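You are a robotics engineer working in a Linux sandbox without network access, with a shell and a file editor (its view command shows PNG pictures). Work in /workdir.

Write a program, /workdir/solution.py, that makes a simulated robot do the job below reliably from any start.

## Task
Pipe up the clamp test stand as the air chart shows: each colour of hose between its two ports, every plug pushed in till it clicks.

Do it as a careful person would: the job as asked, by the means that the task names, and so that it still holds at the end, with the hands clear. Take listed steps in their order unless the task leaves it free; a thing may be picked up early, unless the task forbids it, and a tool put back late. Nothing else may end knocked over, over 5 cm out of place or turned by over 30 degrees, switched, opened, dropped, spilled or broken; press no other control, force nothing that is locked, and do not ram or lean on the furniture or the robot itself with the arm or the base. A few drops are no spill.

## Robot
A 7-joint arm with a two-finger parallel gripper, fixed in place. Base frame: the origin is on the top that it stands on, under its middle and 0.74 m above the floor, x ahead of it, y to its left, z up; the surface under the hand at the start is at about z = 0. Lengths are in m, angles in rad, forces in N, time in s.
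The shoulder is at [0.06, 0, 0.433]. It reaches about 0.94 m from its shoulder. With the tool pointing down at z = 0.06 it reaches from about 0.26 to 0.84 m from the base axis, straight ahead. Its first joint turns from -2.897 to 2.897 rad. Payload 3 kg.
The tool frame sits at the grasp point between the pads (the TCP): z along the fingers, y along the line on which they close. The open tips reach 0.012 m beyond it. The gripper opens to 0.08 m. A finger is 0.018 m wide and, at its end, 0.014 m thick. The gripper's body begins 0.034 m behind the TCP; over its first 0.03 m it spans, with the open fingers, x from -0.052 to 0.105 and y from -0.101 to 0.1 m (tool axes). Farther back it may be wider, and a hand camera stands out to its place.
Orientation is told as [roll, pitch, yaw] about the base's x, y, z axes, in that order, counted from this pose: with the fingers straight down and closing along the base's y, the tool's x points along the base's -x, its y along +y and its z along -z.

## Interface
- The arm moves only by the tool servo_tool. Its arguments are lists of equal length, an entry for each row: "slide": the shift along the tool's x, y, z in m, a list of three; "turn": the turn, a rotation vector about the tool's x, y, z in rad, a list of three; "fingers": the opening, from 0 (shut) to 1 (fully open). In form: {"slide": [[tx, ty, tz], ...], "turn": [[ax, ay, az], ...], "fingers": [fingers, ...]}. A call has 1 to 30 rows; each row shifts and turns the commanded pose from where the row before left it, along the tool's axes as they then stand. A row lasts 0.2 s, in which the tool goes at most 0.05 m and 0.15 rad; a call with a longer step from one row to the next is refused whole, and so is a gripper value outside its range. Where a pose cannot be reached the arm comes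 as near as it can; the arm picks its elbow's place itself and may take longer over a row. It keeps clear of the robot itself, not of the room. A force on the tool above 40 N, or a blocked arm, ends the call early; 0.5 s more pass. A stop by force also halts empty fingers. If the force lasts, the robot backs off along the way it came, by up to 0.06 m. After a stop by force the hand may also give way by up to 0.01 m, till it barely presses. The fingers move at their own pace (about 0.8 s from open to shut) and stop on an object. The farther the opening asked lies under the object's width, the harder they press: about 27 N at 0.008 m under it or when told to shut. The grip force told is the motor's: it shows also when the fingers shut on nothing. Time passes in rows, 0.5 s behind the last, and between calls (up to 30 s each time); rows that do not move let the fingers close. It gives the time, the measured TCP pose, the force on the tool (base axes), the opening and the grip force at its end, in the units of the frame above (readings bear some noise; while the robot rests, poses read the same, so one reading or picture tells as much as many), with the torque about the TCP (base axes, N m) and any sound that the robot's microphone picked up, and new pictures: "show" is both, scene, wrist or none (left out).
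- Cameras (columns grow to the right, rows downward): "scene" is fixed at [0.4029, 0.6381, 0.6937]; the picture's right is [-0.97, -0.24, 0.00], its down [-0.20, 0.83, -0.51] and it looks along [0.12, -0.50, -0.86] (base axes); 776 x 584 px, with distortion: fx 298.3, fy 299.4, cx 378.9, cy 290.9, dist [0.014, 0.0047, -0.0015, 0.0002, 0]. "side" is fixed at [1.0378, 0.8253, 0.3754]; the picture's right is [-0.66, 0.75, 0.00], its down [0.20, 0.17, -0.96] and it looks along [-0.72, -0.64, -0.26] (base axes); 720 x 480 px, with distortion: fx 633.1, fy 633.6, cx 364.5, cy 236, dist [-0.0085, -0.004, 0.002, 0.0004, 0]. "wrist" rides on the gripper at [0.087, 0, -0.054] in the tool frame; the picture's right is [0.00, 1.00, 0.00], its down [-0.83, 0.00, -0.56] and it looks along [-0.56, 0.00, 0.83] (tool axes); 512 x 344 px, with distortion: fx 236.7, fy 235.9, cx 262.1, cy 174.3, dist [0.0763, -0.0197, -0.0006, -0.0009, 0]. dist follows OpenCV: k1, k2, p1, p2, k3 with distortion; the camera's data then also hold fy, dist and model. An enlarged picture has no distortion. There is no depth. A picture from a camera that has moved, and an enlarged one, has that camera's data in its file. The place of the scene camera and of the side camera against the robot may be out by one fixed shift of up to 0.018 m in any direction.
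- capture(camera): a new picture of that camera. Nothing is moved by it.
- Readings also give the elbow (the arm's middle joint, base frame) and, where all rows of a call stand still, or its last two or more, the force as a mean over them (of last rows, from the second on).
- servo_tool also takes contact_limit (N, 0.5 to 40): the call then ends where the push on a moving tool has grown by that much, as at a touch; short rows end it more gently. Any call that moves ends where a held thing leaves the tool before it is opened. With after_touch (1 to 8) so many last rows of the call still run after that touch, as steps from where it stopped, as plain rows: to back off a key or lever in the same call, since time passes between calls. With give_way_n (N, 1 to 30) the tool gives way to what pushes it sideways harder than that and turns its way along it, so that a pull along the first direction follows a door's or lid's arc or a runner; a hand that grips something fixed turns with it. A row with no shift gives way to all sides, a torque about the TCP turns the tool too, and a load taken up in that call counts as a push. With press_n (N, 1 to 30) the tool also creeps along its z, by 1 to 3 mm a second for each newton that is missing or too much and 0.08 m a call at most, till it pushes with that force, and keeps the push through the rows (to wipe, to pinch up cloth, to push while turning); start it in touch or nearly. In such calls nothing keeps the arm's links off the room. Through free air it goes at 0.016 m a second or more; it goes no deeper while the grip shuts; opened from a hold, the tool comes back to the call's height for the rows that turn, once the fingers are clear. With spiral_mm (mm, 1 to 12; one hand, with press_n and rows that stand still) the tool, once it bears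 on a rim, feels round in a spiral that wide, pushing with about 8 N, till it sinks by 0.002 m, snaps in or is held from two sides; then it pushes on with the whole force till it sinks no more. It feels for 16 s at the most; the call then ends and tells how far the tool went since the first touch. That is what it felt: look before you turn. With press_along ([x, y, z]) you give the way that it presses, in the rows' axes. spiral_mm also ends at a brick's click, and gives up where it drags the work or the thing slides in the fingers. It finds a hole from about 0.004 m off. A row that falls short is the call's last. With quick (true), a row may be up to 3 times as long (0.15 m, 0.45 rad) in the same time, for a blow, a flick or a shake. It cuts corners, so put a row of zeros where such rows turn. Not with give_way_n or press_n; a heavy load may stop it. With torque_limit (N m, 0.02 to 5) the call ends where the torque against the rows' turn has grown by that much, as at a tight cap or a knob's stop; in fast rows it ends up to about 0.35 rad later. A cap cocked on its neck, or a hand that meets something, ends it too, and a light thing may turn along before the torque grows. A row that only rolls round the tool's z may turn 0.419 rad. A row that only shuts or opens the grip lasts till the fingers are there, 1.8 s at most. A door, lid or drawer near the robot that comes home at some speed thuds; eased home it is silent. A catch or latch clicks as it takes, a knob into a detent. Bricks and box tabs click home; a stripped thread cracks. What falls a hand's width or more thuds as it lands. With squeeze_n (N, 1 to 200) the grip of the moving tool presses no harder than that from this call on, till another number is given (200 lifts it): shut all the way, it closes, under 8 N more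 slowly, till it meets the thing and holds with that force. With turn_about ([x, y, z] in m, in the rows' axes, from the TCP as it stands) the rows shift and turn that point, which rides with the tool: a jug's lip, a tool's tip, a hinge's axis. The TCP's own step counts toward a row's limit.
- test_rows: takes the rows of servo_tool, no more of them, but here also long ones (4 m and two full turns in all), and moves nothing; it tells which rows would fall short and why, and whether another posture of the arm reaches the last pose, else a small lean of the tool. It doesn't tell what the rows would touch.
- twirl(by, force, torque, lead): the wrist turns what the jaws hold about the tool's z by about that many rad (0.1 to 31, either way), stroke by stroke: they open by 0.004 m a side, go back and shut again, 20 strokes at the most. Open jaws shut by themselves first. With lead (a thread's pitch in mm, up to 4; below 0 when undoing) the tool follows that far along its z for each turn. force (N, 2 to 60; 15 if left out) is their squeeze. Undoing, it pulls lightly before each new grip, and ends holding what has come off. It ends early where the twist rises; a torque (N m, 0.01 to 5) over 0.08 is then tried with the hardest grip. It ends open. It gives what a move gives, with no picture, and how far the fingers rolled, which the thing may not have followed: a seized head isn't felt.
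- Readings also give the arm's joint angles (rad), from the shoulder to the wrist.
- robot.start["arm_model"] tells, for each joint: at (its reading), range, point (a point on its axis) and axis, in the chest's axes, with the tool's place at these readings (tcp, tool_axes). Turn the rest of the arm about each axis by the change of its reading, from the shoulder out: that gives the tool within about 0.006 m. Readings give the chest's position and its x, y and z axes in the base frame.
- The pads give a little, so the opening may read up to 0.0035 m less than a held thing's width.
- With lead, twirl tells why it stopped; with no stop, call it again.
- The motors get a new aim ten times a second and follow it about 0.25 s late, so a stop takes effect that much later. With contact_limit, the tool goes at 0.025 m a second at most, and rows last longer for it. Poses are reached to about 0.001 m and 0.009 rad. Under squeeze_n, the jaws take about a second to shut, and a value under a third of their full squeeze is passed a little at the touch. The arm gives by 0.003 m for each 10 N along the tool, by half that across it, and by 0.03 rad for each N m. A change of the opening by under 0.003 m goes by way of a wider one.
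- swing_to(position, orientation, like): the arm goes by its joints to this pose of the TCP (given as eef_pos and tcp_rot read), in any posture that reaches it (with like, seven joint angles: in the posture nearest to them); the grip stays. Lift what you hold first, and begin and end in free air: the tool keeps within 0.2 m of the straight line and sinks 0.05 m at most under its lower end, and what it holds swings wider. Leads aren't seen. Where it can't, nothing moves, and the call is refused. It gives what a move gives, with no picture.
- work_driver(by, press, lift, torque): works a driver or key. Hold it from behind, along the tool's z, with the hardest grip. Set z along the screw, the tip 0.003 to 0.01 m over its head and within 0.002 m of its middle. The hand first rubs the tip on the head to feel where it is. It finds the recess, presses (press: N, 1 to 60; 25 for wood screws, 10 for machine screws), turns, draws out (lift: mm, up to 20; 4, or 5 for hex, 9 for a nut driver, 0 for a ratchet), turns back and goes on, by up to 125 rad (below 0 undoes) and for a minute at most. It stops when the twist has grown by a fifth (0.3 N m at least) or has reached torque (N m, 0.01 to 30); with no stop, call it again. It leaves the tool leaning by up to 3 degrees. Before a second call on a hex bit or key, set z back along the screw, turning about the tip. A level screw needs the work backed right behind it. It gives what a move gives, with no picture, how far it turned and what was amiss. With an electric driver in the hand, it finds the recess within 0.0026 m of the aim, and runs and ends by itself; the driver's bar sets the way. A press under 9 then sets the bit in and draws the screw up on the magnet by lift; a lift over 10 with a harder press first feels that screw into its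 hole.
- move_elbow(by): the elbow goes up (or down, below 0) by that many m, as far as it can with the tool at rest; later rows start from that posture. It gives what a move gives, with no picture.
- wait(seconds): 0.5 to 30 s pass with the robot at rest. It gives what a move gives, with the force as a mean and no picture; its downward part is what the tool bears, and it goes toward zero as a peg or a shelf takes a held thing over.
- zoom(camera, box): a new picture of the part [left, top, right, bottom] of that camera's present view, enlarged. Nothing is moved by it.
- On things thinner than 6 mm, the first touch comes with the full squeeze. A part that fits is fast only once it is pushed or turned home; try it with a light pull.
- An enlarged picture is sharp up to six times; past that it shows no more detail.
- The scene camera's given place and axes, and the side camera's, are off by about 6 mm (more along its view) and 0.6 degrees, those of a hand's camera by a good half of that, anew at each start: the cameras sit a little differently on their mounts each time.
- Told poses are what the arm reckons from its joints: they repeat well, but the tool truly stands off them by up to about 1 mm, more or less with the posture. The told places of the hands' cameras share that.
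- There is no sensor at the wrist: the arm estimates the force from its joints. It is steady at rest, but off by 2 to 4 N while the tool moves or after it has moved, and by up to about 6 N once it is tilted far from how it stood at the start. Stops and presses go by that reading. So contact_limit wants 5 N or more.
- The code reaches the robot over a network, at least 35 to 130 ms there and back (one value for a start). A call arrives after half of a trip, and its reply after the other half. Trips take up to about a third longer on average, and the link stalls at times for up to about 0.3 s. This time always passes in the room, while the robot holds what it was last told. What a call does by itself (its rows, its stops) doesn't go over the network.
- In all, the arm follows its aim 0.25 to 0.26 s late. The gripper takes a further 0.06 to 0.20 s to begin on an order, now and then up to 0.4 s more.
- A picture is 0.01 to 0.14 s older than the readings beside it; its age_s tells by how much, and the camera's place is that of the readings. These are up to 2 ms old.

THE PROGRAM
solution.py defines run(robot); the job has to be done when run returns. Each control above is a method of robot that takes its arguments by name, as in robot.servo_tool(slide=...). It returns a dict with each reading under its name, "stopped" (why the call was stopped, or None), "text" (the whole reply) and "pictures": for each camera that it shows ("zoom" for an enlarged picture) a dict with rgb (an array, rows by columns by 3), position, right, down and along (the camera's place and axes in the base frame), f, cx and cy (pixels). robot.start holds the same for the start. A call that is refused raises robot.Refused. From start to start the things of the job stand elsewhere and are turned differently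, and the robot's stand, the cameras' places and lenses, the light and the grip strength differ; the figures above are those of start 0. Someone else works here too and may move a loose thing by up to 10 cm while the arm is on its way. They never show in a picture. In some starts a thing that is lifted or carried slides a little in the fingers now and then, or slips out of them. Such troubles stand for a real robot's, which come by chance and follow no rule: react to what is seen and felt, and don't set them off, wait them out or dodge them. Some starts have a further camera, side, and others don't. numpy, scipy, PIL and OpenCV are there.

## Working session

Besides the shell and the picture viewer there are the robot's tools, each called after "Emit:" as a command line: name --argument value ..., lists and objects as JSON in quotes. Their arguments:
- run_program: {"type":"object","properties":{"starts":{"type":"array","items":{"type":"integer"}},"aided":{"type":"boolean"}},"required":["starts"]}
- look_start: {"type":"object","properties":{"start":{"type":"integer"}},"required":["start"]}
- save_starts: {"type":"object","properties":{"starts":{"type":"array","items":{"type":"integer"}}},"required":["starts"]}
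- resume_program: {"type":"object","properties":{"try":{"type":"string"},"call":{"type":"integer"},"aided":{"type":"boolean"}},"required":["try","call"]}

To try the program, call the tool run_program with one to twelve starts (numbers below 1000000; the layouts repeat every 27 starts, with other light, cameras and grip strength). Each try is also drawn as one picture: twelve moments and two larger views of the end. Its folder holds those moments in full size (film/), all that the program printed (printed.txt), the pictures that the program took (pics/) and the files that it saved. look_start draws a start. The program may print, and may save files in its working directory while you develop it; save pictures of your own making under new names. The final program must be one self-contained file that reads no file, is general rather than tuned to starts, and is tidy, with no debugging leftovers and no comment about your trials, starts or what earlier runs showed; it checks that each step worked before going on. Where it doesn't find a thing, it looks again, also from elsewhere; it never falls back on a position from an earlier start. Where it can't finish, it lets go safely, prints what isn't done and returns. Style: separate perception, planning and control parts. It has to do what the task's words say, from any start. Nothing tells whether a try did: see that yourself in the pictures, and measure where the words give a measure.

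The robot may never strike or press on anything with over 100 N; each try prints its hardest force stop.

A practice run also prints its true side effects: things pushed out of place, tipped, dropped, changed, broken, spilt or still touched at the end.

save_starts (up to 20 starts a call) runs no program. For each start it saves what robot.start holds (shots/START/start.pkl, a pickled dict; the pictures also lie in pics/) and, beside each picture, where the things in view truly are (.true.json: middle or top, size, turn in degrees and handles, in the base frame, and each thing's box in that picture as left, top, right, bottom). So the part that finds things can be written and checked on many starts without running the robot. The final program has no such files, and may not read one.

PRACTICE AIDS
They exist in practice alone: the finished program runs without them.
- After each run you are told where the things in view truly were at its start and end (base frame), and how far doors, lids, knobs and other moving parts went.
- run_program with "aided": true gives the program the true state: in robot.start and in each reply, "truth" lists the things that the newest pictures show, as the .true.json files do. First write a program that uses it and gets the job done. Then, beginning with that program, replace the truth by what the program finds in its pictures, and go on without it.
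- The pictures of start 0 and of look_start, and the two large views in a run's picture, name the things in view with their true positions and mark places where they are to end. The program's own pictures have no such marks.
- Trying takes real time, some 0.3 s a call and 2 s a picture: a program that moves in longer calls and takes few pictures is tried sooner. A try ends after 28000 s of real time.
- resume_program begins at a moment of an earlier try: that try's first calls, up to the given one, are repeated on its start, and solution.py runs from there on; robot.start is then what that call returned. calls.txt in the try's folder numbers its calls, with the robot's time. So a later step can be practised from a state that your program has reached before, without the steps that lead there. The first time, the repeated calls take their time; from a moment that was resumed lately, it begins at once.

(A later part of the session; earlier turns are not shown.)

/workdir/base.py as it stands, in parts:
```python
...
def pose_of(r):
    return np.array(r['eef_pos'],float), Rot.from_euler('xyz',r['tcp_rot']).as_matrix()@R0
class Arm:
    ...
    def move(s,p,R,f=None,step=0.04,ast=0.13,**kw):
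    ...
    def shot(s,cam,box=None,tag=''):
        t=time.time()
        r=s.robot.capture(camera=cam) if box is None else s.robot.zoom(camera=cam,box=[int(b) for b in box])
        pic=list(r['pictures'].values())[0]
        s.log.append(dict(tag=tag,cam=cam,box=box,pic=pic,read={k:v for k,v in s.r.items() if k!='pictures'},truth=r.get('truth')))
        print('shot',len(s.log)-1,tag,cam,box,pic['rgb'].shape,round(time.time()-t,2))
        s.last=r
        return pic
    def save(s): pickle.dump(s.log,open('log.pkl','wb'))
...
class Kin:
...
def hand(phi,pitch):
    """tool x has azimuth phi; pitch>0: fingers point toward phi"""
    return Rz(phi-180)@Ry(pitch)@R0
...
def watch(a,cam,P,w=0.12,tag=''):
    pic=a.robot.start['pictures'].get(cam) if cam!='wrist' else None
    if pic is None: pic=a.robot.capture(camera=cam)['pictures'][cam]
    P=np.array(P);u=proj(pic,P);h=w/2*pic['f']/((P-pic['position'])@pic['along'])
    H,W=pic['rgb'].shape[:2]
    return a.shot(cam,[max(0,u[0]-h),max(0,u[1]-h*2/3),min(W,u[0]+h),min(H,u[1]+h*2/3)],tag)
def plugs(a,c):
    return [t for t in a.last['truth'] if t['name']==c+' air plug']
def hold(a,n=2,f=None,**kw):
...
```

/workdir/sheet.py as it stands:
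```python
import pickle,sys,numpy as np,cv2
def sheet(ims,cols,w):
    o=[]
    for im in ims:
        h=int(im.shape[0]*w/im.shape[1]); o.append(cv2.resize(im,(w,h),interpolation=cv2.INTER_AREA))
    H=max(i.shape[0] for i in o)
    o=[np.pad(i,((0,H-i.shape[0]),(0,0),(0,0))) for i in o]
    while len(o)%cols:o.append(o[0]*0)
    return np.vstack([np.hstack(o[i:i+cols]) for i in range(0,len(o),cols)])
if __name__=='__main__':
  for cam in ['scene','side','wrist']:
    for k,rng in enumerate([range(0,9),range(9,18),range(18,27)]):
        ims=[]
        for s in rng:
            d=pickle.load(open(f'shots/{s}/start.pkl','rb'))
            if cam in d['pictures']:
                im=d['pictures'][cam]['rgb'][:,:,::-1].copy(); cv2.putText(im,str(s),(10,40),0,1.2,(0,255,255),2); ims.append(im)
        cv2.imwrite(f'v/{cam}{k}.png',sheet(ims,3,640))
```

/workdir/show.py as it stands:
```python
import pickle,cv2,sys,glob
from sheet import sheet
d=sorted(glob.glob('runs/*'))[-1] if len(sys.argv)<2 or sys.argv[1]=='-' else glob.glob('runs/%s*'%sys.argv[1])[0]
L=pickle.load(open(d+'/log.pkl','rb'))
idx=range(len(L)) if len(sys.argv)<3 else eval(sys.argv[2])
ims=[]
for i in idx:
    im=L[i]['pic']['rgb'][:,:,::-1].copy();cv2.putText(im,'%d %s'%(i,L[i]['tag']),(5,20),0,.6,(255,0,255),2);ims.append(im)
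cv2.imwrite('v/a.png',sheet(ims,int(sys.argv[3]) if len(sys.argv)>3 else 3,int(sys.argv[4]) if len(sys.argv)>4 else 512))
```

View /workdir/v/a.png

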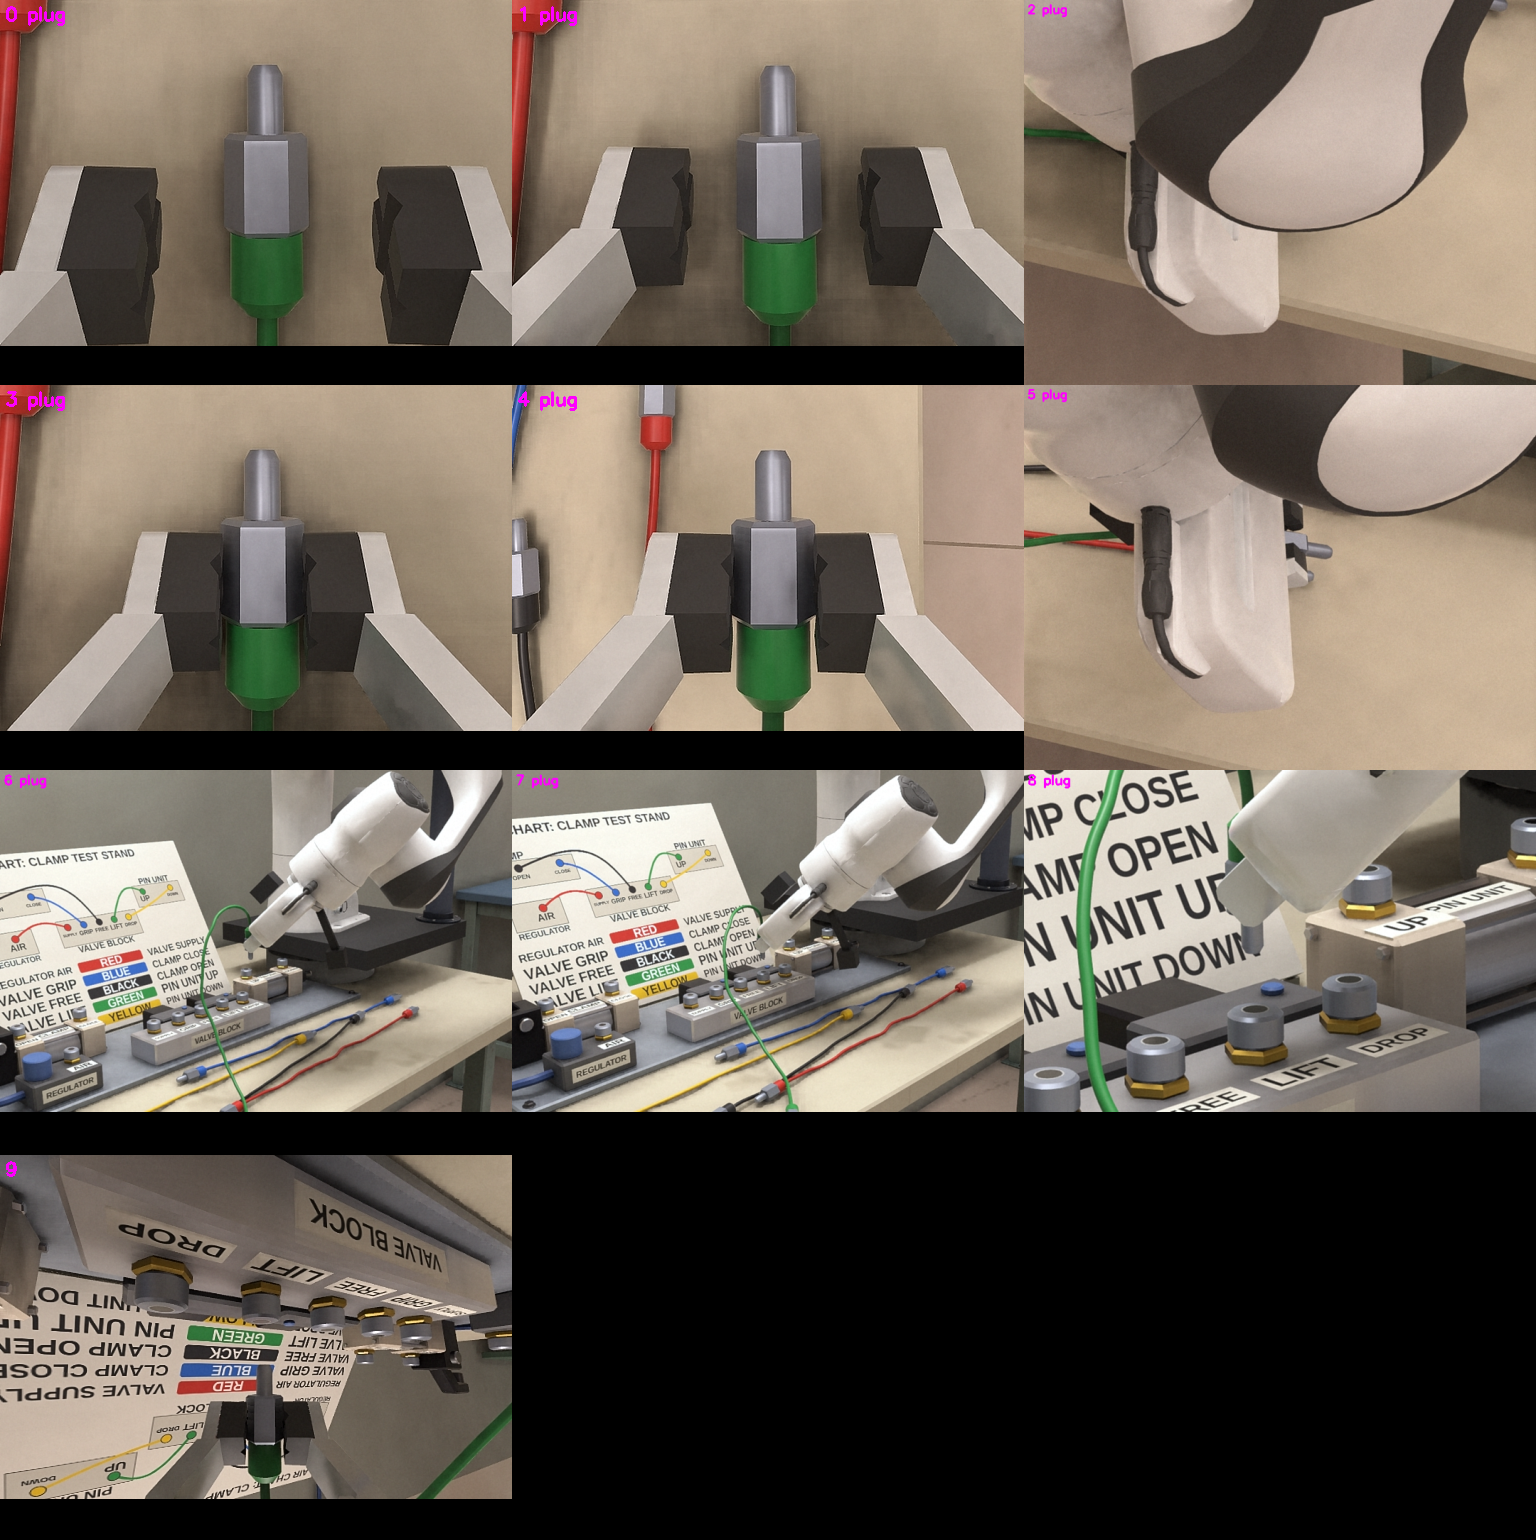

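```bash
cd /workdir; sed -i "s/print('shot',len(s.log)-1,tag,cam,box,pic\['rgb'\].shape,round(time.time()-t,2))/pass/" base.py; sed -i "s/    return \[t for t in a.last\['truth'\] if t\['name'\]==c+' air plug'\]/    return [(t['centre'],t['yaw'],t['tilt']) for t in a.last['truth'] if t['name']==c+' air plug']/" base.py; cat base.py > solution.py; cat >> solution.py <<'E'
def run(robot):
    a=Arm(robot)
    try: go(a)
    finally: a.save()
def extra(r):
    return [l for l in r['text'].split('\n') if l.split(':')[0] not in ('time_s','eef_pos','tcp_rot','ft_force','wrist_torque','grip_width','finger_force','joint angles','elbow','chest position','chest axes') and not l.startswith('joints allow')]
def go(a):
    robot=a.robot;a.f=0
    p,R=pose_of(a.r)
    d=R.T@[0,0,-1.]
    def step(mm,**kw):
        a.r=robot.servo_tool(slide=[(d*mm/1000).tolist()],turn=[[0,0,0]],fingers=[0],**kw)
        print(a.r['eef_pos'],a.r['ft_force'],a.r['wrist_torque'],a.r['grip_width'],a.r['stopped'],extra(a.r),[k for k in a.r if 'sound' in k])
    step(18)
    for i in range(14):
        step(2)
        if i%2==1: watch(a,'wrist',[.389,.128,.06],0.08);print(plugs(a,'green')[1:])
        if a.r['ft_force'][2]>32 or a.r['stopped']:break
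    watch(a,'side',[.389,.128,.07],0.16)
    for i in range(6):
        step(-2)
        if a.r['ft_force'][2]<-8:break
    watch(a,'wrist',[.389,.128,.06],0.08);print(plugs(a,'green'))
E
```

```text
(no output)
```

Emit:
resume_program --try "004_start0" --call 28 --aided true

```text
start 0: the program ran to its end; ended at 37 s after 35 calls; force stops 1, the hardest at 47 N; side effects: air hose green b is still touched; picture: runs/005_start0/film.png
truly, at the start (base frame, m): green air hose middle [0.388, 0.358, 0.004]; green air plug middle [0.609, 0.367, 0.007], turned -87.0 degrees; green air plug middle [0.168, 0.343, 0.007], turned -87.0 degrees; black air hose middle [0.412, 0.282, 0.004]; black air plug middle [0.629, 0.319, 0.007], turned -80.0 degrees; black air plug middle [0.196, 0.238, 0.007], turned -79.0 degrees; red air hose middle [0.339, 0.302, 0.004]; red air plug middle [0.559, 0.32, 0.007], turned -85.0 degrees; red air plug middle [0.119, 0.289, 0.007], turned -86.0 degrees; yellow air hose middle [0.54, 0.242, 0.004]; yellow air plug middle [0.761, 0.243, 0.007], turned -89.0 degrees; yellow air plug middle [0.32, 0.234, 0.007], turned -88.0 degrees; blue air hose middle [0.301, 0.217, 0.004]; blue air plug middle [0.522, 0.211, 0.007], turned -92.0 degrees; blue air plug middle [0.081, 0.23, 0.007], turned -93.0 degrees
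truly, at the end (base frame, m): green air hose middle [0.49, 0.21, 0.064]; green air plug middle [0.582, 0.378, 0.007], turned -43.0 degrees; green air plug middle [0.388, 0.127, 0.069], turned -120.0 degrees; black air hose middle [0.412, 0.282, 0.004]; black air plug middle [0.629, 0.319, 0.007], turned -80.0 degrees; black air plug middle [0.196, 0.238, 0.007], turned -79.0 degrees; red air hose middle [0.34, 0.301, 0.004]; red air plug middle [0.559, 0.319, 0.007], turned -83.0 degrees; red air plug middle [0.119, 0.289, 0.007], turned -86.0 degrees; yellow air hose middle [0.54, 0.242, 0.004]; yellow air plug middle [0.761, 0.243, 0.007], turned -89.0 degrees; yellow air plug middle [0.32, 0.234, 0.007], turned -88.0 degrees; blue air hose middle [0.301, 0.217, 0.004]; blue air plug middle [0.522, 0.211, 0.007], turned -92.0 degrees; blue air plug middle [0.081, 0.23, 0.007], turned -93.0 degrees; air chart middle [0.446, -0.106, 0.133], turned -180.0 degrees
[0.385, 0.1357, 0.0877] [0.7, 0.6, -0.2] [0.03, -0.1, -0.06] 0.015 None [] []
[0.385, 0.1363, 0.0855] [0.0, -0.1, -0.3] [0.07, -0.15, 0.06] 0.015 None [] []
[0.3841, 0.1349, 0.0838] [-2.1, -1.8, 3.2] [0.13, 0.03, 0.02] 0.015 None [] []
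[([0.388, 0.127, 0.079], -120.0, 1)]
[0.3839, 0.1351, 0.0821] [-2.3, -1.6, 2.8] [-0.04, -0.09, 0.1] 0.015 None [] []
[0.3839, 0.1351, 0.0798] [-2.1, 0.3, 2.9] [-0.07, 0.03, 0.05] 0.015 None [] []
[([0.388, 0.127, 0.075], -120.0, 1)]
[0.3843, 0.1352, 0.0786] [-1.6, -1.5, 3.7] [-0.13, -0.02, 0.05] 0.015 None [] []
[0.3841, 0.1352, 0.0778] [-2.6, 0.0, 7.1] [-0.14, 0.04, 0.05] 0.015 None [] []
[([0.388, 0.127, 0.073], -120.0, 1)]
[0.3838, 0.1352, 0.0767] [-2.3, -2.4, 8.9] [-0.22, -0.08, 0.1] 0.015 None [] []
[0.3839, 0.1351, 0.0741] [-4.4, 0.8, 9.3] [-0.15, -0.02, 0.15] 0.015 None ['heard: snap'] []
[([0.388, 0.127, 0.069], -120.0, 1)]
[0.3839, 0.1352, 0.0725] [-5.9, 1.5, 11.3] [-0.24, -0.07, 0.14] 0.015 None [] []
[0.3837, 0.1351, 0.072] [-3.4, -2.4, 14.8] [-0.27, -0.01, 0.12] 0.015 None [] []
[([0.388, 0.127, 0.068], -120.0, 0)]
[0.3836, 0.1351, 0.0715] [-4.6, -2.3, 18.9] [-0.32, -0.03, 0.12] 0.015 None [] []
[0.3836, 0.135, 0.0713] [-5.7, -1.5, 27.7] [-0.22, 0.03, 0.14] 0.015 None [] []
[([0.388, 0.127, 0.068], -120.0, 0)]
[0.3835, 0.1351, 0.0711] [-5.4, -1.3, 31.7] [-0.21, 0.09, 0.09] 0.015 None [] []
[0.3825, 0.1366, 0.0696] [-0.7, 0.8, -1.0] [-0.11, -0.11, 0.12] 0.015 stopped in row 1: the force on the tool passed its limit at 47 N (the readings are from after the stop); the commanded pose is now the measured one ['stops so far: 1, the hardest at 47 N', 'stopped in row 1: the force on the tool passed its limit at 47 N (the readings are from after the stop); the commanded pose is now the measured one'] []
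[([0.388, 0.127, 0.068], -120.0, 2)]
[0.3825, 0.1366, 0.0696] [-1.3, 3.4, -5.2] [-0.08, -0.13, 0.18] 0.0147 None ['stops so far: 1, the hardest at 47 N'] []
[0.3826, 0.1364, 0.0706] [-0.1, 1.9, -11.2] [-0.05, -0.08, 0.12] 0.0147 None ['stops so far: 1, the hardest at 47 N'] []
[([0.582, 0.378, 0.007], -43.0, 90), ([0.388, 0.127, 0.069], -120.0, 1)]
```

```bash
cd /workdir; python3 show.py - "range(len(L))" 4 400
```

```text
(no output)
```

View /workdir/v/a.png

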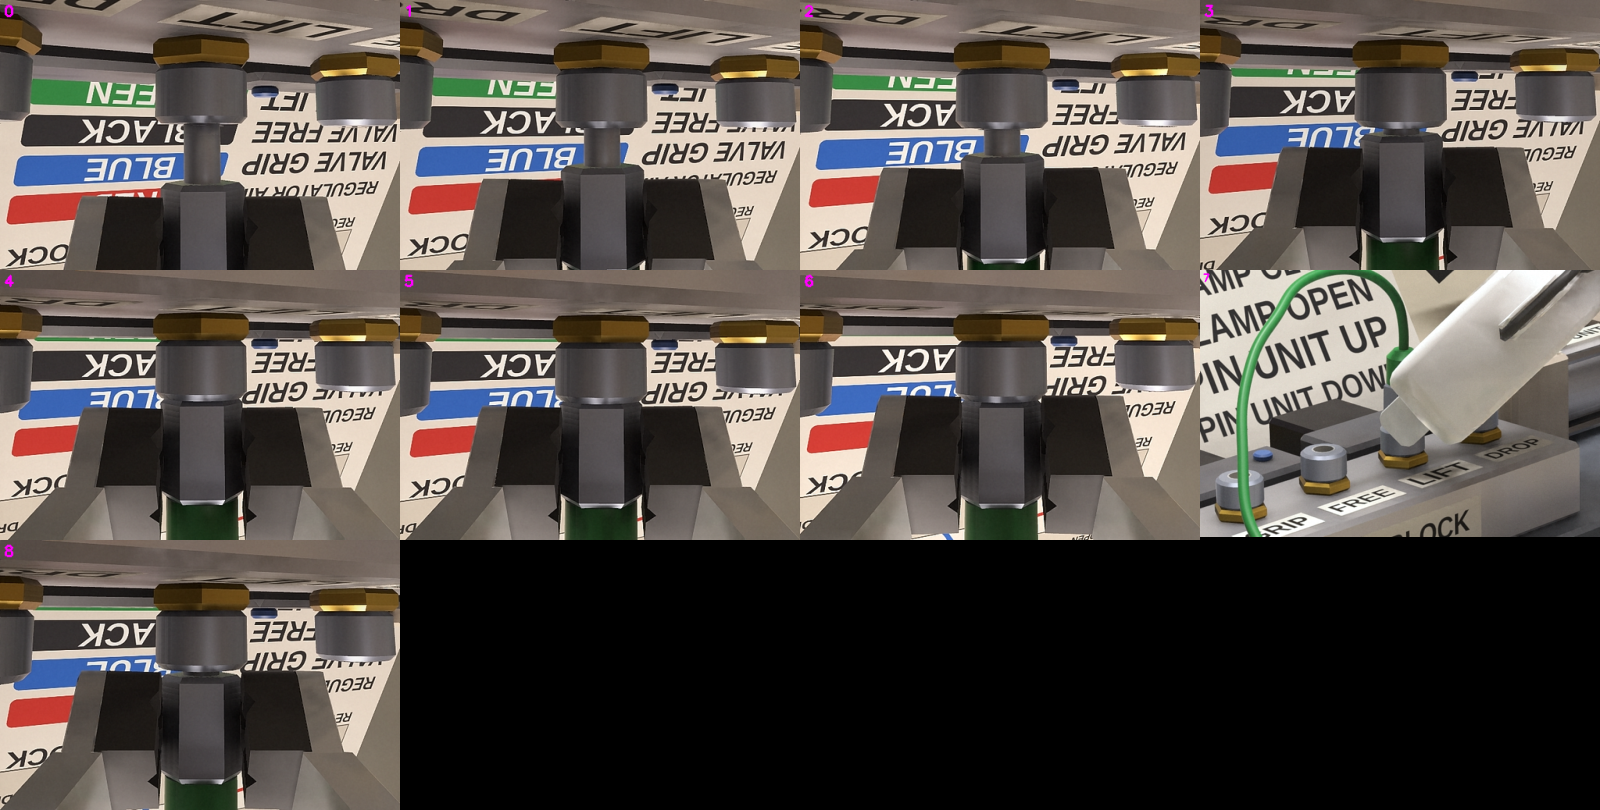

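```bash
cd /workdir; python3 -c "
import pickle,cv2
from sheet import sheet
ims=[]
for s in range(40):
    p=pickle.load(open(f'shots/{s}/start.pkl','rb'))['pictures']['wrist']
    if s<3:print({k:v for k,v in p.items() if k in('f','fy','cx','cy','dist')})
    im=p['rgb'][:,:,::-1].copy(); cv2.putText(im,str(s),(10,40),0,1.2,(0,255,255),2); ims.append(im)
cv2.imwrite('v/a.png',sheet(ims,8,200))
"
cat base.py > solution.py; cat >> solution.py <<'E'
def run(robot):
    a=Arm(robot);K=Kin(robot.start)
    print(time.time())
    try: go(a,K)
    finally: a.save()
    print(time.time())
CAM=np.array([0.087,0,-0.054])
def view(a,eye,phi,pitch,tag):
    R=hand(phi,pitch);a.move(np.array(eye)-R@CAM,R,f=1.0)
    a.shot('wrist',None,tag)
    for y in (0,120):
        for x in (0,165,330):
            a.shot('wrist',[x,y,x+182,y+123],tag)
def go(a,K):
    p,R=pose_of(a.r)
    a.move([p[0],p[1],max(p[2],.36)],R)
    view(a,[.22,.22,.40],180,25,'A')
    view(a,[.46,.24,.40],180,25,'B')
    view(a,[.66,.22,.40],180,20,'C')
    view(a,[.45,.18,.42],270,10,'D')
    view(a,[.55,.20,.40],360,5,'E')
    a.shot('scene',None,'scene')
E
```

```text
{'f': 236.7, 'cx': 262.1, 'cy': 174.3, 'fy': 235.9, 'dist': array([ 0.0763, -0.0197, -0.0006, -0.0009,  0.    ])}
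{'f': 236.7, 'cx': 262.1, 'cy': 174.3, 'fy': 235.9, 'dist': array([ 0.0763, -0.0197, -0.0006, -0.0009,  0.    ])}
{'f': 236.7, 'cx': 262.1, 'cy': 174.3, 'fy': 235.9, 'dist': array([ 0.0763, -0.0197, -0.0006, -0.0009,  0.    ])}
```

View /workdir/v/a.png

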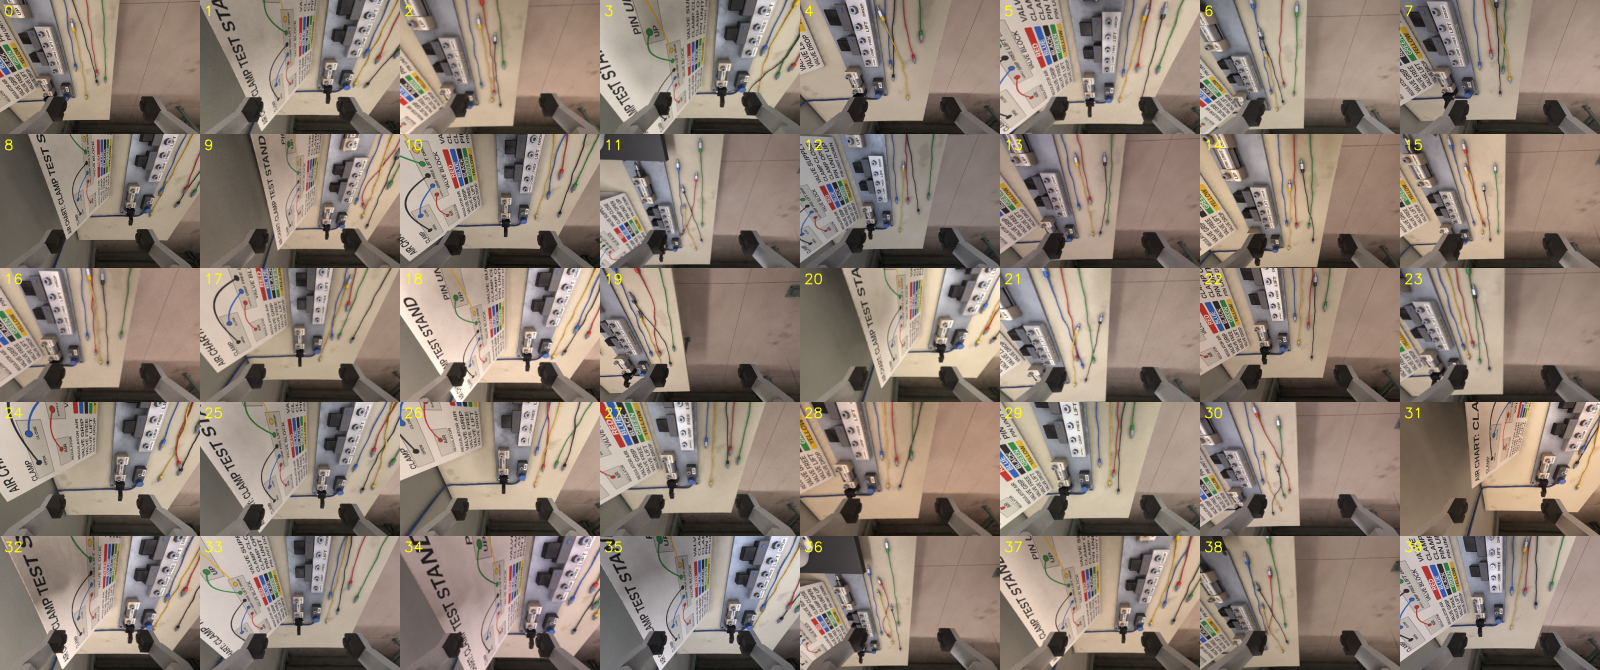

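Emit:
run_program --starts '[0,2,7,11,19,26]' --aided true

```text
start 0: the program ran to its end; ended at 16 s after 42 calls; force stops 0; side effects: none; picture: runs/006_start0/film.png
truly, at the start (base frame, m): green air hose middle [0.388, 0.358, 0.004]; green air plug middle [0.609, 0.367, 0.007], turned -87.0 degrees; green air plug middle [0.168, 0.343, 0.007], turned -87.0 degrees; black air hose middle [0.412, 0.282, 0.004]; black air plug middle [0.629, 0.319, 0.007], turned -80.0 degrees; black air plug middle [0.196, 0.238, 0.007], turned -79.0 degrees; red air hose middle [0.339, 0.302, 0.004]; red air plug middle [0.559, 0.32, 0.007], turned -85.0 degrees; red air plug middle [0.119, 0.289, 0.007], turned -86.0 degrees; yellow air hose middle [0.54, 0.242, 0.004]; yellow air plug middle [0.761, 0.243, 0.007], turned -89.0 degrees; yellow air plug middle [0.32, 0.234, 0.007], turned -88.0 degrees; blue air hose middle [0.301, 0.217, 0.004]; blue air plug middle [0.522, 0.211, 0.007], turned -92.0 degrees; blue air plug middle [0.081, 0.23, 0.007], turned -93.0 degrees
truly, at the end (base frame, m): green air hose middle [0.388, 0.358, 0.004]; green air plug middle [0.609, 0.367, 0.007], turned -87.0 degrees; green air plug middle [0.168, 0.343, 0.007], turned -87.0 degrees; black air hose middle [0.412, 0.282, 0.004]; black air plug middle [0.629, 0.319, 0.007], turned -80.0 degrees; black air plug middle [0.196, 0.238, 0.007], turned -79.0 degrees; red air hose middle [0.339, 0.302, 0.004]; red air plug middle [0.559, 0.32, 0.007], turned -85.0 degrees; red air plug middle [0.119, 0.289, 0.007], turned -86.0 degrees; yellow air hose middle [0.54, 0.242, 0.004]; yellow air plug middle [0.761, 0.243, 0.007], turned -89.0 degrees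; yellow air plug middle [0.32, 0.234, 0.007], turned -88.0 degrees; blue air hose middle [0.301, 0.217, 0.004]; blue air plug middle [0.522, 0.211, 0.007], turned -92.0 degrees; blue air plug middle [0.081, 0.23, 0.007], turned -93.0 degrees; air chart middle [0.446, -0.106, 0.133], turned -180.0 degrees
1798024852.180467
move [0.3383 0.3509 0.36  ] err mm [-0.2  0.1  0.2] rot [0. 0. 0.] F [2.0, -1.3, -2.2] w 0.08 stop None t 0.8 q [0.852, -0.204, 0.049, 2.498, 0.014, 0.846, 0.892]
move [0.276  0.22   0.3143] err mm [-0.7 -0.5  0.1] rot [ 0.0036 -0.0033 -0.0037] F [1.7, -2.5, -0.8] w 0.08 stop None t 2.2 q [0.794, -0.356, -0.141, 2.742, 0.244, 1.108, 0.524]
move [0.516  0.24   0.3143] err mm [ 1.2  0.9 -0.7] rot [-0.0018  0.0057  0.0009] F [0.5, -1.5, -1.0] w 0.08 stop None t 4.8 q [0.693, 0.29, -0.288, 1.97, 0.255, 1.316, 0.281]
move [0.7233 0.22   0.3195] err mm [0.  0.3 0.9] rot [-0.0047 -0.0001  0.0037] F [1.9, -1.0, -0.6] w 0.08 stop None t 7.4 q [0.443, 0.871, -0.267, 1.009, 0.278, 1.628, 0.197]
move [0.45   0.2563 0.3517] err mm [-0.5  0.8 -1.2] rot [ 0.0035 -0.002  -0.0015] F [1.6, -0.2, 0.8] w 0.08 stop None t 11.3 q [0.731, -0.082, -0.103, 2.37, -0.182, 0.962, -0.829]
move [0.468  0.2    0.3386] err mm [ 0.3 -0.2  0.2] rot [ 0.     -0.0017  0.0004] F [0.8, -0.1, -0.9] w 0.08 stop None t 15.3 q [0.763, -0.185, -0.304, 2.555, -0.148, 0.689, -2.567]
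1798024886.194575

start 2: the program ran to its end; ended at 16 s after 42 calls; force stops 0; side effects: none; picture: runs/006_start2/film.png
truly, at the start (base frame, m): green air hose middle [0.288, 0.309, 0.004]; green air plug middle [0.508, 0.331, 0.007], turned -83.0 degrees; green air plug middle [0.07, 0.278, 0.007], turned -84.0 degrees; black air hose middle [0.602, 0.298, 0.004]; black air plug middle [0.822, 0.311, 0.007], turned -88.0 degrees; black air plug middle [0.382, 0.297, 0.007], turned -92.0 degrees; red air hose middle [0.477, 0.275, 0.004]; red air plug middle [0.697, 0.277, 0.007], turned -93.0 degrees; red air plug middle [0.257, 0.26, 0.007], turned -83.0 degrees; yellow air hose middle [0.544, 0.255, 0.004]; yellow air plug middle [0.765, 0.261, 0.007], turned -88.0 degrees; yellow air plug middle [0.324, 0.244, 0.007], turned -88.0 degrees; blue air hose middle [0.417, 0.21, 0.004]; blue air plug middle [0.638, 0.211, 0.007], turned -90.0 degrees; blue air plug middle [0.197, 0.215, 0.007], turned -91.0 degrees
truly, at the end (base frame, m): green air hose middle [0.288, 0.309, 0.004]; green air plug middle [0.508, 0.331, 0.007], turned -83.0 degrees; green air plug middle [0.07, 0.278, 0.007], turned -84.0 degrees; black air hose middle [0.602, 0.298, 0.004]; black air plug middle [0.822, 0.311, 0.007], turned -88.0 degrees; black air plug middle [0.382, 0.297, 0.007], turned -92.0 degrees; red air hose middle [0.477, 0.275, 0.004]; red air plug middle [0.697, 0.277, 0.007], turned -93.0 degrees; red air plug middle [0.257, 0.26, 0.007], turned -83.0 degrees; yellow air hose middle [0.544, 0.255, 0.004]; yellow air plug middle [0.765, 0.261, 0.007], turned -88.0 degrees; yellow air plug middle [0.324, 0.244, 0.007],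 turned -88.0 degrees; blue air hose middle [0.417, 0.21, 0.004]; blue air plug middle [0.638, 0.211, 0.007], turned -90.0 degrees; blue air plug middle [0.197, 0.215, 0.007], turned -91.0 degrees
1798024883.1751575
move [0.36   0.3259 0.36  ] err mm [-0.2 -0.5 -0.1] rot [0. 0. 0.] F [-4.1, -0.3, -1.0] w 0.08 stop None t 1.0 q [0.777, -0.22, 0.049, 2.513, 0.014, 0.846, 0.815]
move [0.276  0.22   0.3143] err mm [0.3 0.4 0.3] rot [ 0.0027 -0.0003  0.0037] F [-1.0, 3.3, -0.7] w 0.08 stop None t 2.4 q [0.761, -0.347, -0.106, 2.733, 0.257, 1.115, 0.506]
move [0.516  0.24   0.3143] err mm [ 0.1 -1.5 -1.3] rot [-0.0045 -0.0003 -0.0029] F [0.5, 2.0, -0.9] w 0.08 stop None t 5.0 q [0.609, 0.276, -0.201, 1.984, 0.229, 1.3, 0.302]
move [0.7233 0.22   0.3195] err mm [ 0.7 -0.3  0.6] rot [ 0.      0.0019 -0.002 ] F [-2.1, 1.0, -1.1] w 0.08 stop None t 7.5 q [0.424, 0.871, -0.237, 1.007, 0.264, 1.625, 0.208]
move [0.45   0.2563 0.3517] err mm [-1.1 -0.3 -0.7] rot [ 0.0055 -0.0049  0.0001] F [-2.7, 1.0, 0.7] w 0.08 stop None t 11.3 q [0.658, -0.089, -0.033, 2.377, -0.175, 0.956, -0.836]
move [0.468  0.2    0.3386] err mm [1.1 0.3 0.7] rot [-0.004   0.0033  0.0003] F [-1.9, 0.8, -0.1] w 0.08 stop None t 15.2 q [0.764, -0.182, -0.304, 2.546, -0.148, 0.702, -2.567]
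1798024916.1586099

start 7: the program ran to its end; ended at 18 s after 42 calls; force stops 0; side effects: none; picture: runs/006_start7/film.png
truly, at the start (base frame, m): green air hose middle [0.412, 0.324, 0.004]; green air plug middle [0.633, 0.317, 0.007], turned -90.0 degrees; green air plug middle [0.192, 0.325, 0.007], turned -91.0 degrees; black air hose middle [0.583, 0.298, 0.004]; black air plug middle [0.804, 0.299, 0.007], turned -89.0 degrees; black air plug middle [0.363, 0.296, 0.007], turned -91.0 degrees; red air hose middle [0.329, 0.261, 0.004]; red air plug middle [0.549, 0.266, 0.007], turned -89.0 degrees; red air plug middle [0.108, 0.261, 0.007], turned -90.0 degrees; yellow air hose middle [0.48, 0.308, 0.005]; yellow air plug middle [0.695, 0.351, 0.007], turned -80.0 degrees; yellow air plug middle [0.269, 0.246, 0.007], turned -80.0 degrees; blue air hose middle [0.389, 0.224, 0.004]; blue air plug middle [0.609, 0.208, 0.007], turned -95.0 degrees; blue air plug middle [0.169, 0.248, 0.007], turned -97.0 degrees
truly, at the end (base frame, m): green air hose middle [0.412, 0.324, 0.004]; green air plug middle [0.633, 0.317, 0.007], turned -90.0 degrees; green air plug middle [0.192, 0.325, 0.007], turned -91.0 degrees; black air hose middle [0.583, 0.298, 0.004]; black air plug middle [0.804, 0.299, 0.007], turned -89.0 degrees; black air plug middle [0.363, 0.296, 0.007], turned -91.0 degrees; red air hose middle [0.329, 0.261, 0.004]; red air plug middle [0.549, 0.266, 0.007], turned -89.0 degrees; red air plug middle [0.108, 0.261, 0.007], turned -90.0 degrees; yellow air hose middle [0.48, 0.308, 0.005]; yellow air plug middle [0.695, 0.351, 0.007], turned -80.0 degrees; yellow air plug middle [0.269, 0.246, 0.007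], turned -80.0 degrees; blue air hose middle [0.389, 0.224, 0.004]; blue air plug middle [0.609, 0.208, 0.007], turned -95.0 degrees; blue air plug middle [0.169, 0.248, 0.007], turned -97.0 degrees; air chart middle [0.498, -0.105, 0.133], turned -179.0 degrees
1798024880.9385073
move [0.4591 0.3206 0.36  ] err mm [-0.1 -0.6  0.5] rot [ 0.    -0.001  0.   ] F [1.6, -0.5, -1.3] w 0.08 stop None t 1.0 q [0.67, -0.021, 0.005, 2.288, -0.002, 0.873, 0.675]
move [0.276  0.22   0.3143] err mm [-0.4  0.8  0. ] rot [ 0.0018 -0.0033 -0.0008] F [0.2, -0.7, 1.7] w 0.08 stop None t 2.8 q [0.681, -0.347, -0.021, 2.735, 0.283, 1.119, 0.49]
move [0.516  0.24   0.3143] err mm [ 1.1 -0.3 -1.4] rot [-0.0018  0.0047  0.0008] F [-2.8, 0.3, 1.0] w 0.08 stop None t 5.6 q [0.534, 0.279, -0.119, 1.976, 0.209, 1.304, 0.314]
move [0.7233 0.22   0.3195] err mm [-1.2  0.5  0.2] rot [-0.0019 -0.0041 -0.0023] F [-2.5, -0.9, 1.9] w 0.08 stop None t 8.8 q [0.394, 0.85, -0.176, 1.035, 0.216, 1.604, 0.229]
move [0.45   0.2563 0.3517] err mm [ 0.6 -0.6  1.5] rot [ 0.0005 -0.0039  0.0039] F [1.1, -1.1, -0.3] w 0.08 stop None t 12.8 q [0.585, -0.087, 0.04, 2.368, -0.171, 0.967, -0.846]
move [0.468  0.2    0.3386] err mm [ 0.1  0.1 -0.7] rot [ 0.      0.0033 -0.0036] F [0.6, 0.0, 0.7] w 0.08 stop None t 17.4 q [0.628, -0.176, -0.166, 2.552, -0.105, 0.691, -2.595]
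1798024913.8181448

start 11: the program ran to its end; ended at 17 s after 42 calls; force stops 0; side effects: none; picture: runs/006_start11/film.png
truly, at the start (base frame, m): green air hose middle [0.328, 0.331, 0.004]; green air plug middle [0.548, 0.332, 0.007], turned -89.0 degrees; green air plug middle [0.107, 0.323, 0.007], turned -89.0 degrees; black air hose middle [0.505, 0.285, 0.004]; black air plug middle [0.721, 0.329, 0.007], turned -78.0 degrees; black air plug middle [0.29, 0.237, 0.007], turned -79.0 degrees; red air hose middle [0.443, 0.263, 0.005]; red air plug middle [0.648, 0.188, 0.012], turned -115.0 degrees; red air plug middle [0.227, 0.304, 0.007], turned -97.0 degrees; yellow air hose middle [0.618, 0.244, 0.006]; yellow air plug middle [0.835, 0.282, 0.007], turned -82.0 degrees; yellow air plug middle [0.4, 0.231, 0.007], turned -95.0 degrees; blue air hose middle [0.398, 0.214, 0.004]; blue air plug middle [0.618, 0.204, 0.007], turned -93.0 degrees; blue air plug middle [0.178, 0.229, 0.007], turned -94.0 degrees
truly, at the end (base frame, m): green air hose middle [0.328, 0.331, 0.004]; green air plug middle [0.548, 0.332, 0.007], turned -89.0 degrees; green air plug middle [0.107, 0.323, 0.007], turned -89.0 degrees; black air hose middle [0.505, 0.285, 0.004]; black air plug middle [0.721, 0.329, 0.007], turned -78.0 degrees; black air plug middle [0.29, 0.237, 0.007], turned -79.0 degrees; red air hose middle [0.443, 0.263, 0.005]; red air plug middle [0.648, 0.188, 0.012], turned -115.0 degrees; red air plug middle [0.227, 0.304, 0.007], turned -97.0 degrees; yellow air hose middle [0.618, 0.244, 0.006]; yellow air plug middle [0.835, 0.282, 0.007], turned -82.0 degrees; yellow air plug middle [0.4, 0.231, 0.007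], turned -95.0 degrees; blue air hose middle [0.398, 0.214, 0.004]; blue air plug middle [0.618, 0.204, 0.007], turned -93.0 degrees; blue air plug middle [0.178, 0.229, 0.007], turned -94.0 degrees; air chart middle [0.522, -0.145, 0.133], turned 179.0 degrees
1798024853.5395496
move [0.1715 0.3328 0.3674] err mm [0. 0. 0.] rot [0. 0. 0.] F [0.0, 0.0, -0.1] w 0.08 stop None t 0.8 q [1.216, -0.534, 0.031, 2.772, 0.023, 0.906, 1.234]
move [0.276  0.22   0.3143] err mm [ 0.3 -0.2 -0.1] rot [ 0.0027 -0.0023  0.0017] F [-3.0, -2.1, -1.0] w 0.08 stop None t 2.6 q [1.073, -0.38, -0.433, 2.74, 0.134, 1.093, 0.611]
move [0.516  0.24   0.3143] err mm [ 0.4  0.1 -0.5] rot [-0.0018  0.0067 -0.0021] F [-2.2, -1.9, -0.2] w 0.08 stop None t 5.3 q [0.979, 0.332, -0.6, 1.967, 0.347, 1.344, 0.213]
move [0.7233 0.22   0.3195] err mm [-0.1 -0.1  1.2] rot [-0.0019 -0.0051 -0.0013] F [-3.7, -2.6, -1.7] w 0.08 stop None t 7.8 q [0.585, 0.909, -0.529, 1.016, 0.468, 1.653, 0.122]
move [0.45   0.2563 0.3517] err mm [-0.6 -0.3 -0.1] rot [-0.0005 -0.      0.0072] F [-0.8, -1.8, 0.3] w 0.08 stop None t 11.8 q [1.051, -0.093, -0.421, 2.368, -0.218, 0.97, -0.812]
move [0.468  0.2    0.3386] err mm [-0.  -0.5 -0.4] rot [ 0.004  -0.0017  0.0019] F [-1.9, -1.1, -2.3] w 0.08 stop None t 15.7 q [1.14, -0.227, -0.686, 2.552, -0.279, 0.703, -2.475]
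1798024887.6890786

start 19: the program ran to its end; ended at 15 s after 42 calls; force stops 0; side effects: none; picture: runs/006_start19/film.png
truly, at the start (base frame, m): green air hose middle [0.354, 0.313, 0.004]; green air plug middle [0.574, 0.299, 0.007], turned -93.0 degrees; green air plug middle [0.134, 0.32, 0.007], turned -92.0 degrees; black air hose middle [0.498, 0.236, 0.003]; black air plug middle [0.715, 0.255, 0.007], turned -91.0 degrees; black air plug middle [0.286, 0.181, 0.007], turned -81.0 degrees; red air hose middle [0.395, 0.233, 0.004]; red air plug middle [0.612, 0.207, 0.007], turned -89.0 degrees; red air plug middle [0.18, 0.236, 0.007], turned -75.0 degrees; yellow air hose middle [0.585, 0.189, 0.004]; yellow air plug middle [0.805, 0.191, 0.007], turned -89.0 degrees; yellow air plug middle [0.364, 0.182, 0.007], turned -88.0 degrees; blue air hose middle [0.396, 0.158, 0.004]; blue air plug middle [0.616, 0.156, 0.007], turned -91.0 degrees; blue air plug middle [0.175, 0.165, 0.007], turned -92.0 degrees
truly, at the end (base frame, m): green air hose middle [0.354, 0.313, 0.004]; green air plug middle [0.574, 0.299, 0.007], turned -93.0 degrees; green air plug middle [0.134, 0.32, 0.007], turned -92.0 degrees; black air hose middle [0.498, 0.236, 0.003]; black air plug middle [0.715, 0.255, 0.007], turned -91.0 degrees; black air plug middle [0.286, 0.181, 0.007], turned -81.0 degrees; red air hose middle [0.395, 0.233, 0.004]; red air plug middle [0.612, 0.207, 0.007], turned -89.0 degrees; red air plug middle [0.18, 0.236, 0.007], turned -75.0 degrees; yellow air hose middle [0.585, 0.189, 0.004]; yellow air plug middle [0.805, 0.191, 0.007], turned -89.0 degrees; yellow air plug middle [0.364, 0.182, 0.007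], turned -88.0 degrees; blue air hose middle [0.396, 0.158, 0.004]; blue air plug middle [0.616, 0.156, 0.007], turned -91.0 degrees; blue air plug middle [0.175, 0.165, 0.007], turned -92.0 degrees
1798024855.3095477
move [0.2789 0.4729 0.367 ] err mm [ 0.   0.  -0.1] rot [0. 0. 0.] F [-0.1, 0.0, 0.0] w 0.08 stop None t 0.8 q [1.136, -0.002, 0.002, 2.246, 0.002, 0.901, 1.136]
move [0.276  0.22   0.3143] err mm [-1.1 -0.1  0.3] rot [ 0.0063  0.0057 -0.003 ] F [1.2, 1.4, 1.1] w 0.08 stop None t 2.7 q [0.948, -0.365, -0.302, 2.74, 0.192, 1.101, 0.567]
move [0.516  0.24   0.3143] err mm [0.8 0.4 0.2] rot [-0.0073 -0.0053  0.0014] F [2.0, 0.5, 1.0] w 0.08 stop None t 5.1 q [0.792, 0.293, -0.393, 1.976, 0.274, 1.314, 0.267]
move [0.7233 0.22   0.3195] err mm [0.1 0.9 1. ] rot [-0.0019 -0.0001 -0.0013] F [0.9, -0.1, -1.5] w 0.08 stop None t 7.2 q [0.503, 0.888, -0.377, 1.004, 0.36, 1.642, 0.169]
move [0.45   0.2563 0.3517] err mm [-0.4 -1.  -0.7] rot [ 0.0035 -0.003   0.0027] F [0.9, -0.4, -0.3] w 0.08 stop None t 10.8 q [0.873, -0.091, -0.248, 2.375, -0.199, 0.962, -0.822]
move [0.468  0.2    0.3386] err mm [-0.1 -0.2  0.9] rot [-0.003   0.0003  0.0053] F [-1.1, 0.0, 1.0] w 0.08 stop None t 14.3 q [0.962, -0.202, -0.503, 2.55, -0.215, 0.702, -2.524]
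1798024887.9758346

start 26: the program ran to its end; ended at 15 s after 42 calls; force stops 0; side effects: none; picture: runs/006_start26/film.png
truly, at the start (base frame, m): green air hose middle [0.486, 0.392, 0.004]; green air plug middle [0.704, 0.368, 0.007], turned -88.0 degrees; green air plug middle [0.267, 0.41, 0.007], turned -95.0 degrees; black air hose middle [0.502, 0.378, 0.004]; black air plug middle [0.718, 0.41, 0.007], turned -89.0 degrees; black air plug middle [0.284, 0.344, 0.007], turned -85.0 degrees; red air hose middle [0.508, 0.265, 0.007]; red air plug middle [0.723, 0.308, 0.007], turned -86.0 degrees; red air plug middle [0.306, 0.18, 0.017], turned -58.0 degrees; yellow air hose middle [0.624, 0.295, 0.004]; yellow air plug middle [0.844, 0.291, 0.007], turned -91.0 degrees; yellow air plug middle [0.403, 0.296, 0.007], turned -90.0 degrees; blue air hose middle [0.408, 0.271, 0.004]; blue air plug middle [0.628, 0.254, 0.007], turned -94.0 degrees; blue air plug middle [0.188, 0.292, 0.007], turned -93.0 degrees; air chart middle [0.392, -0.084, 0.133], turned 177.0 degrees
truly, at the end (base frame, m): green air hose middle [0.486, 0.392, 0.004]; green air plug middle [0.704, 0.368, 0.007], turned -88.0 degrees; green air plug middle [0.267, 0.41, 0.007], turned -95.0 degrees; black air hose middle [0.502, 0.378, 0.004]; black air plug middle [0.718, 0.41, 0.007], turned -89.0 degrees; black air plug middle [0.284, 0.344, 0.007], turned -85.0 degrees; red air hose middle [0.508, 0.265, 0.007]; red air plug middle [0.723, 0.308, 0.007], turned -86.0 degrees; red air plug middle [0.306, 0.18, 0.017], turned -58.0 degrees; yellow air hose middle [0.624, 0.295, 0.004]; yellow air plug middle [0.844, 0.291, 0.007], turned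 -91.0 degrees; yellow air plug middle [0.403, 0.296, 0.007], turned -90.0 degrees; blue air hose middle [0.408, 0.271, 0.004]; blue air plug middle [0.628, 0.254, 0.007], turned -94.0 degrees; blue air plug middle [0.188, 0.292, 0.007], turned -93.0 degrees; air chart middle [0.392, -0.084, 0.133], turned 177.0 degrees
1798024857.6646347
move [0.547 0.093 0.36 ] err mm [ 0.  -0.2 -0.2] rot [0. 0. 0.] F [-0.2, -0.3, -0.9] w 0.0801 stop None t 0.8 q [0.157, -0.063, 0.031, 2.34, 0.003, 0.866, 0.187]
move [0.276  0.22   0.3143] err mm [-0.3 -0.3  0.1] rot [-0.0027 -0.0053 -0.0047] F [1.9, 0.6, 0.2] w 0.0801 stop None t 2.9 q [0.421, -0.358, 0.244, 2.73, 0.367, 1.147, 0.421]
move [0.516  0.24   0.3143] err mm [ 0.8  1.1 -1.2] rot [ 0.0045  0.0067 -0.0001] F [-0.4, 1.0, -0.2] w 0.0801 stop None t 5.2 q [0.286, 0.281, 0.145, 1.977, 0.15, 1.295, 0.361]
move [0.7233 0.22   0.3195] err mm [-0.3  1.   1.7] rot [-0.0019  0.0019  0.0007] F [-1.3, -0.3, 0.0] w 0.0801 stop None t 7.3 q [0.248, 0.855, 0.079, 1.016, 0.044, 1.607, 0.304]
move [0.45   0.2563 0.3517] err mm [-0.7 -0.6 -2.4] rot [-0.0035 -0.0049  0.0021] F [2.1, -0.3, -0.9] w 0.0801 stop None t 10.8 q [0.304, -0.087, 0.319, 2.377, -0.147, 0.953, -0.86]
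move [0.468  0.2    0.3386] err mm [ 0.7  0.4 -0.1] rot [ 0.005  -0.0007  0.004 ] F [1.0, 0.1, -1.3] w 0.0801 stop None t 14.4 q [0.387, -0.176, 0.077, 2.555, -0.033, 0.682, -2.656]
1798024889.707555
```

```bash
cd /workdir; for d in runs/0*; do echo $d $(grep -E '^1[0-9]{9}' $d/printed.txt); done
```

```text
runs/003_start0
runs/004_start0
runs/005_start0
runs/006_start0 1798024852.180467 1798024886.194575
runs/006_start11 1798024853.5395496 1798024887.6890786
runs/006_start19 1798024855.3095477 1798024887.9758346
runs/006_start2 1798024883.1751575 1798024916.1586099
runs/006_start26 1798024857.6646347 1798024889.707555
runs/006_start7 1798024880.9385073 1798024913.8181448
```

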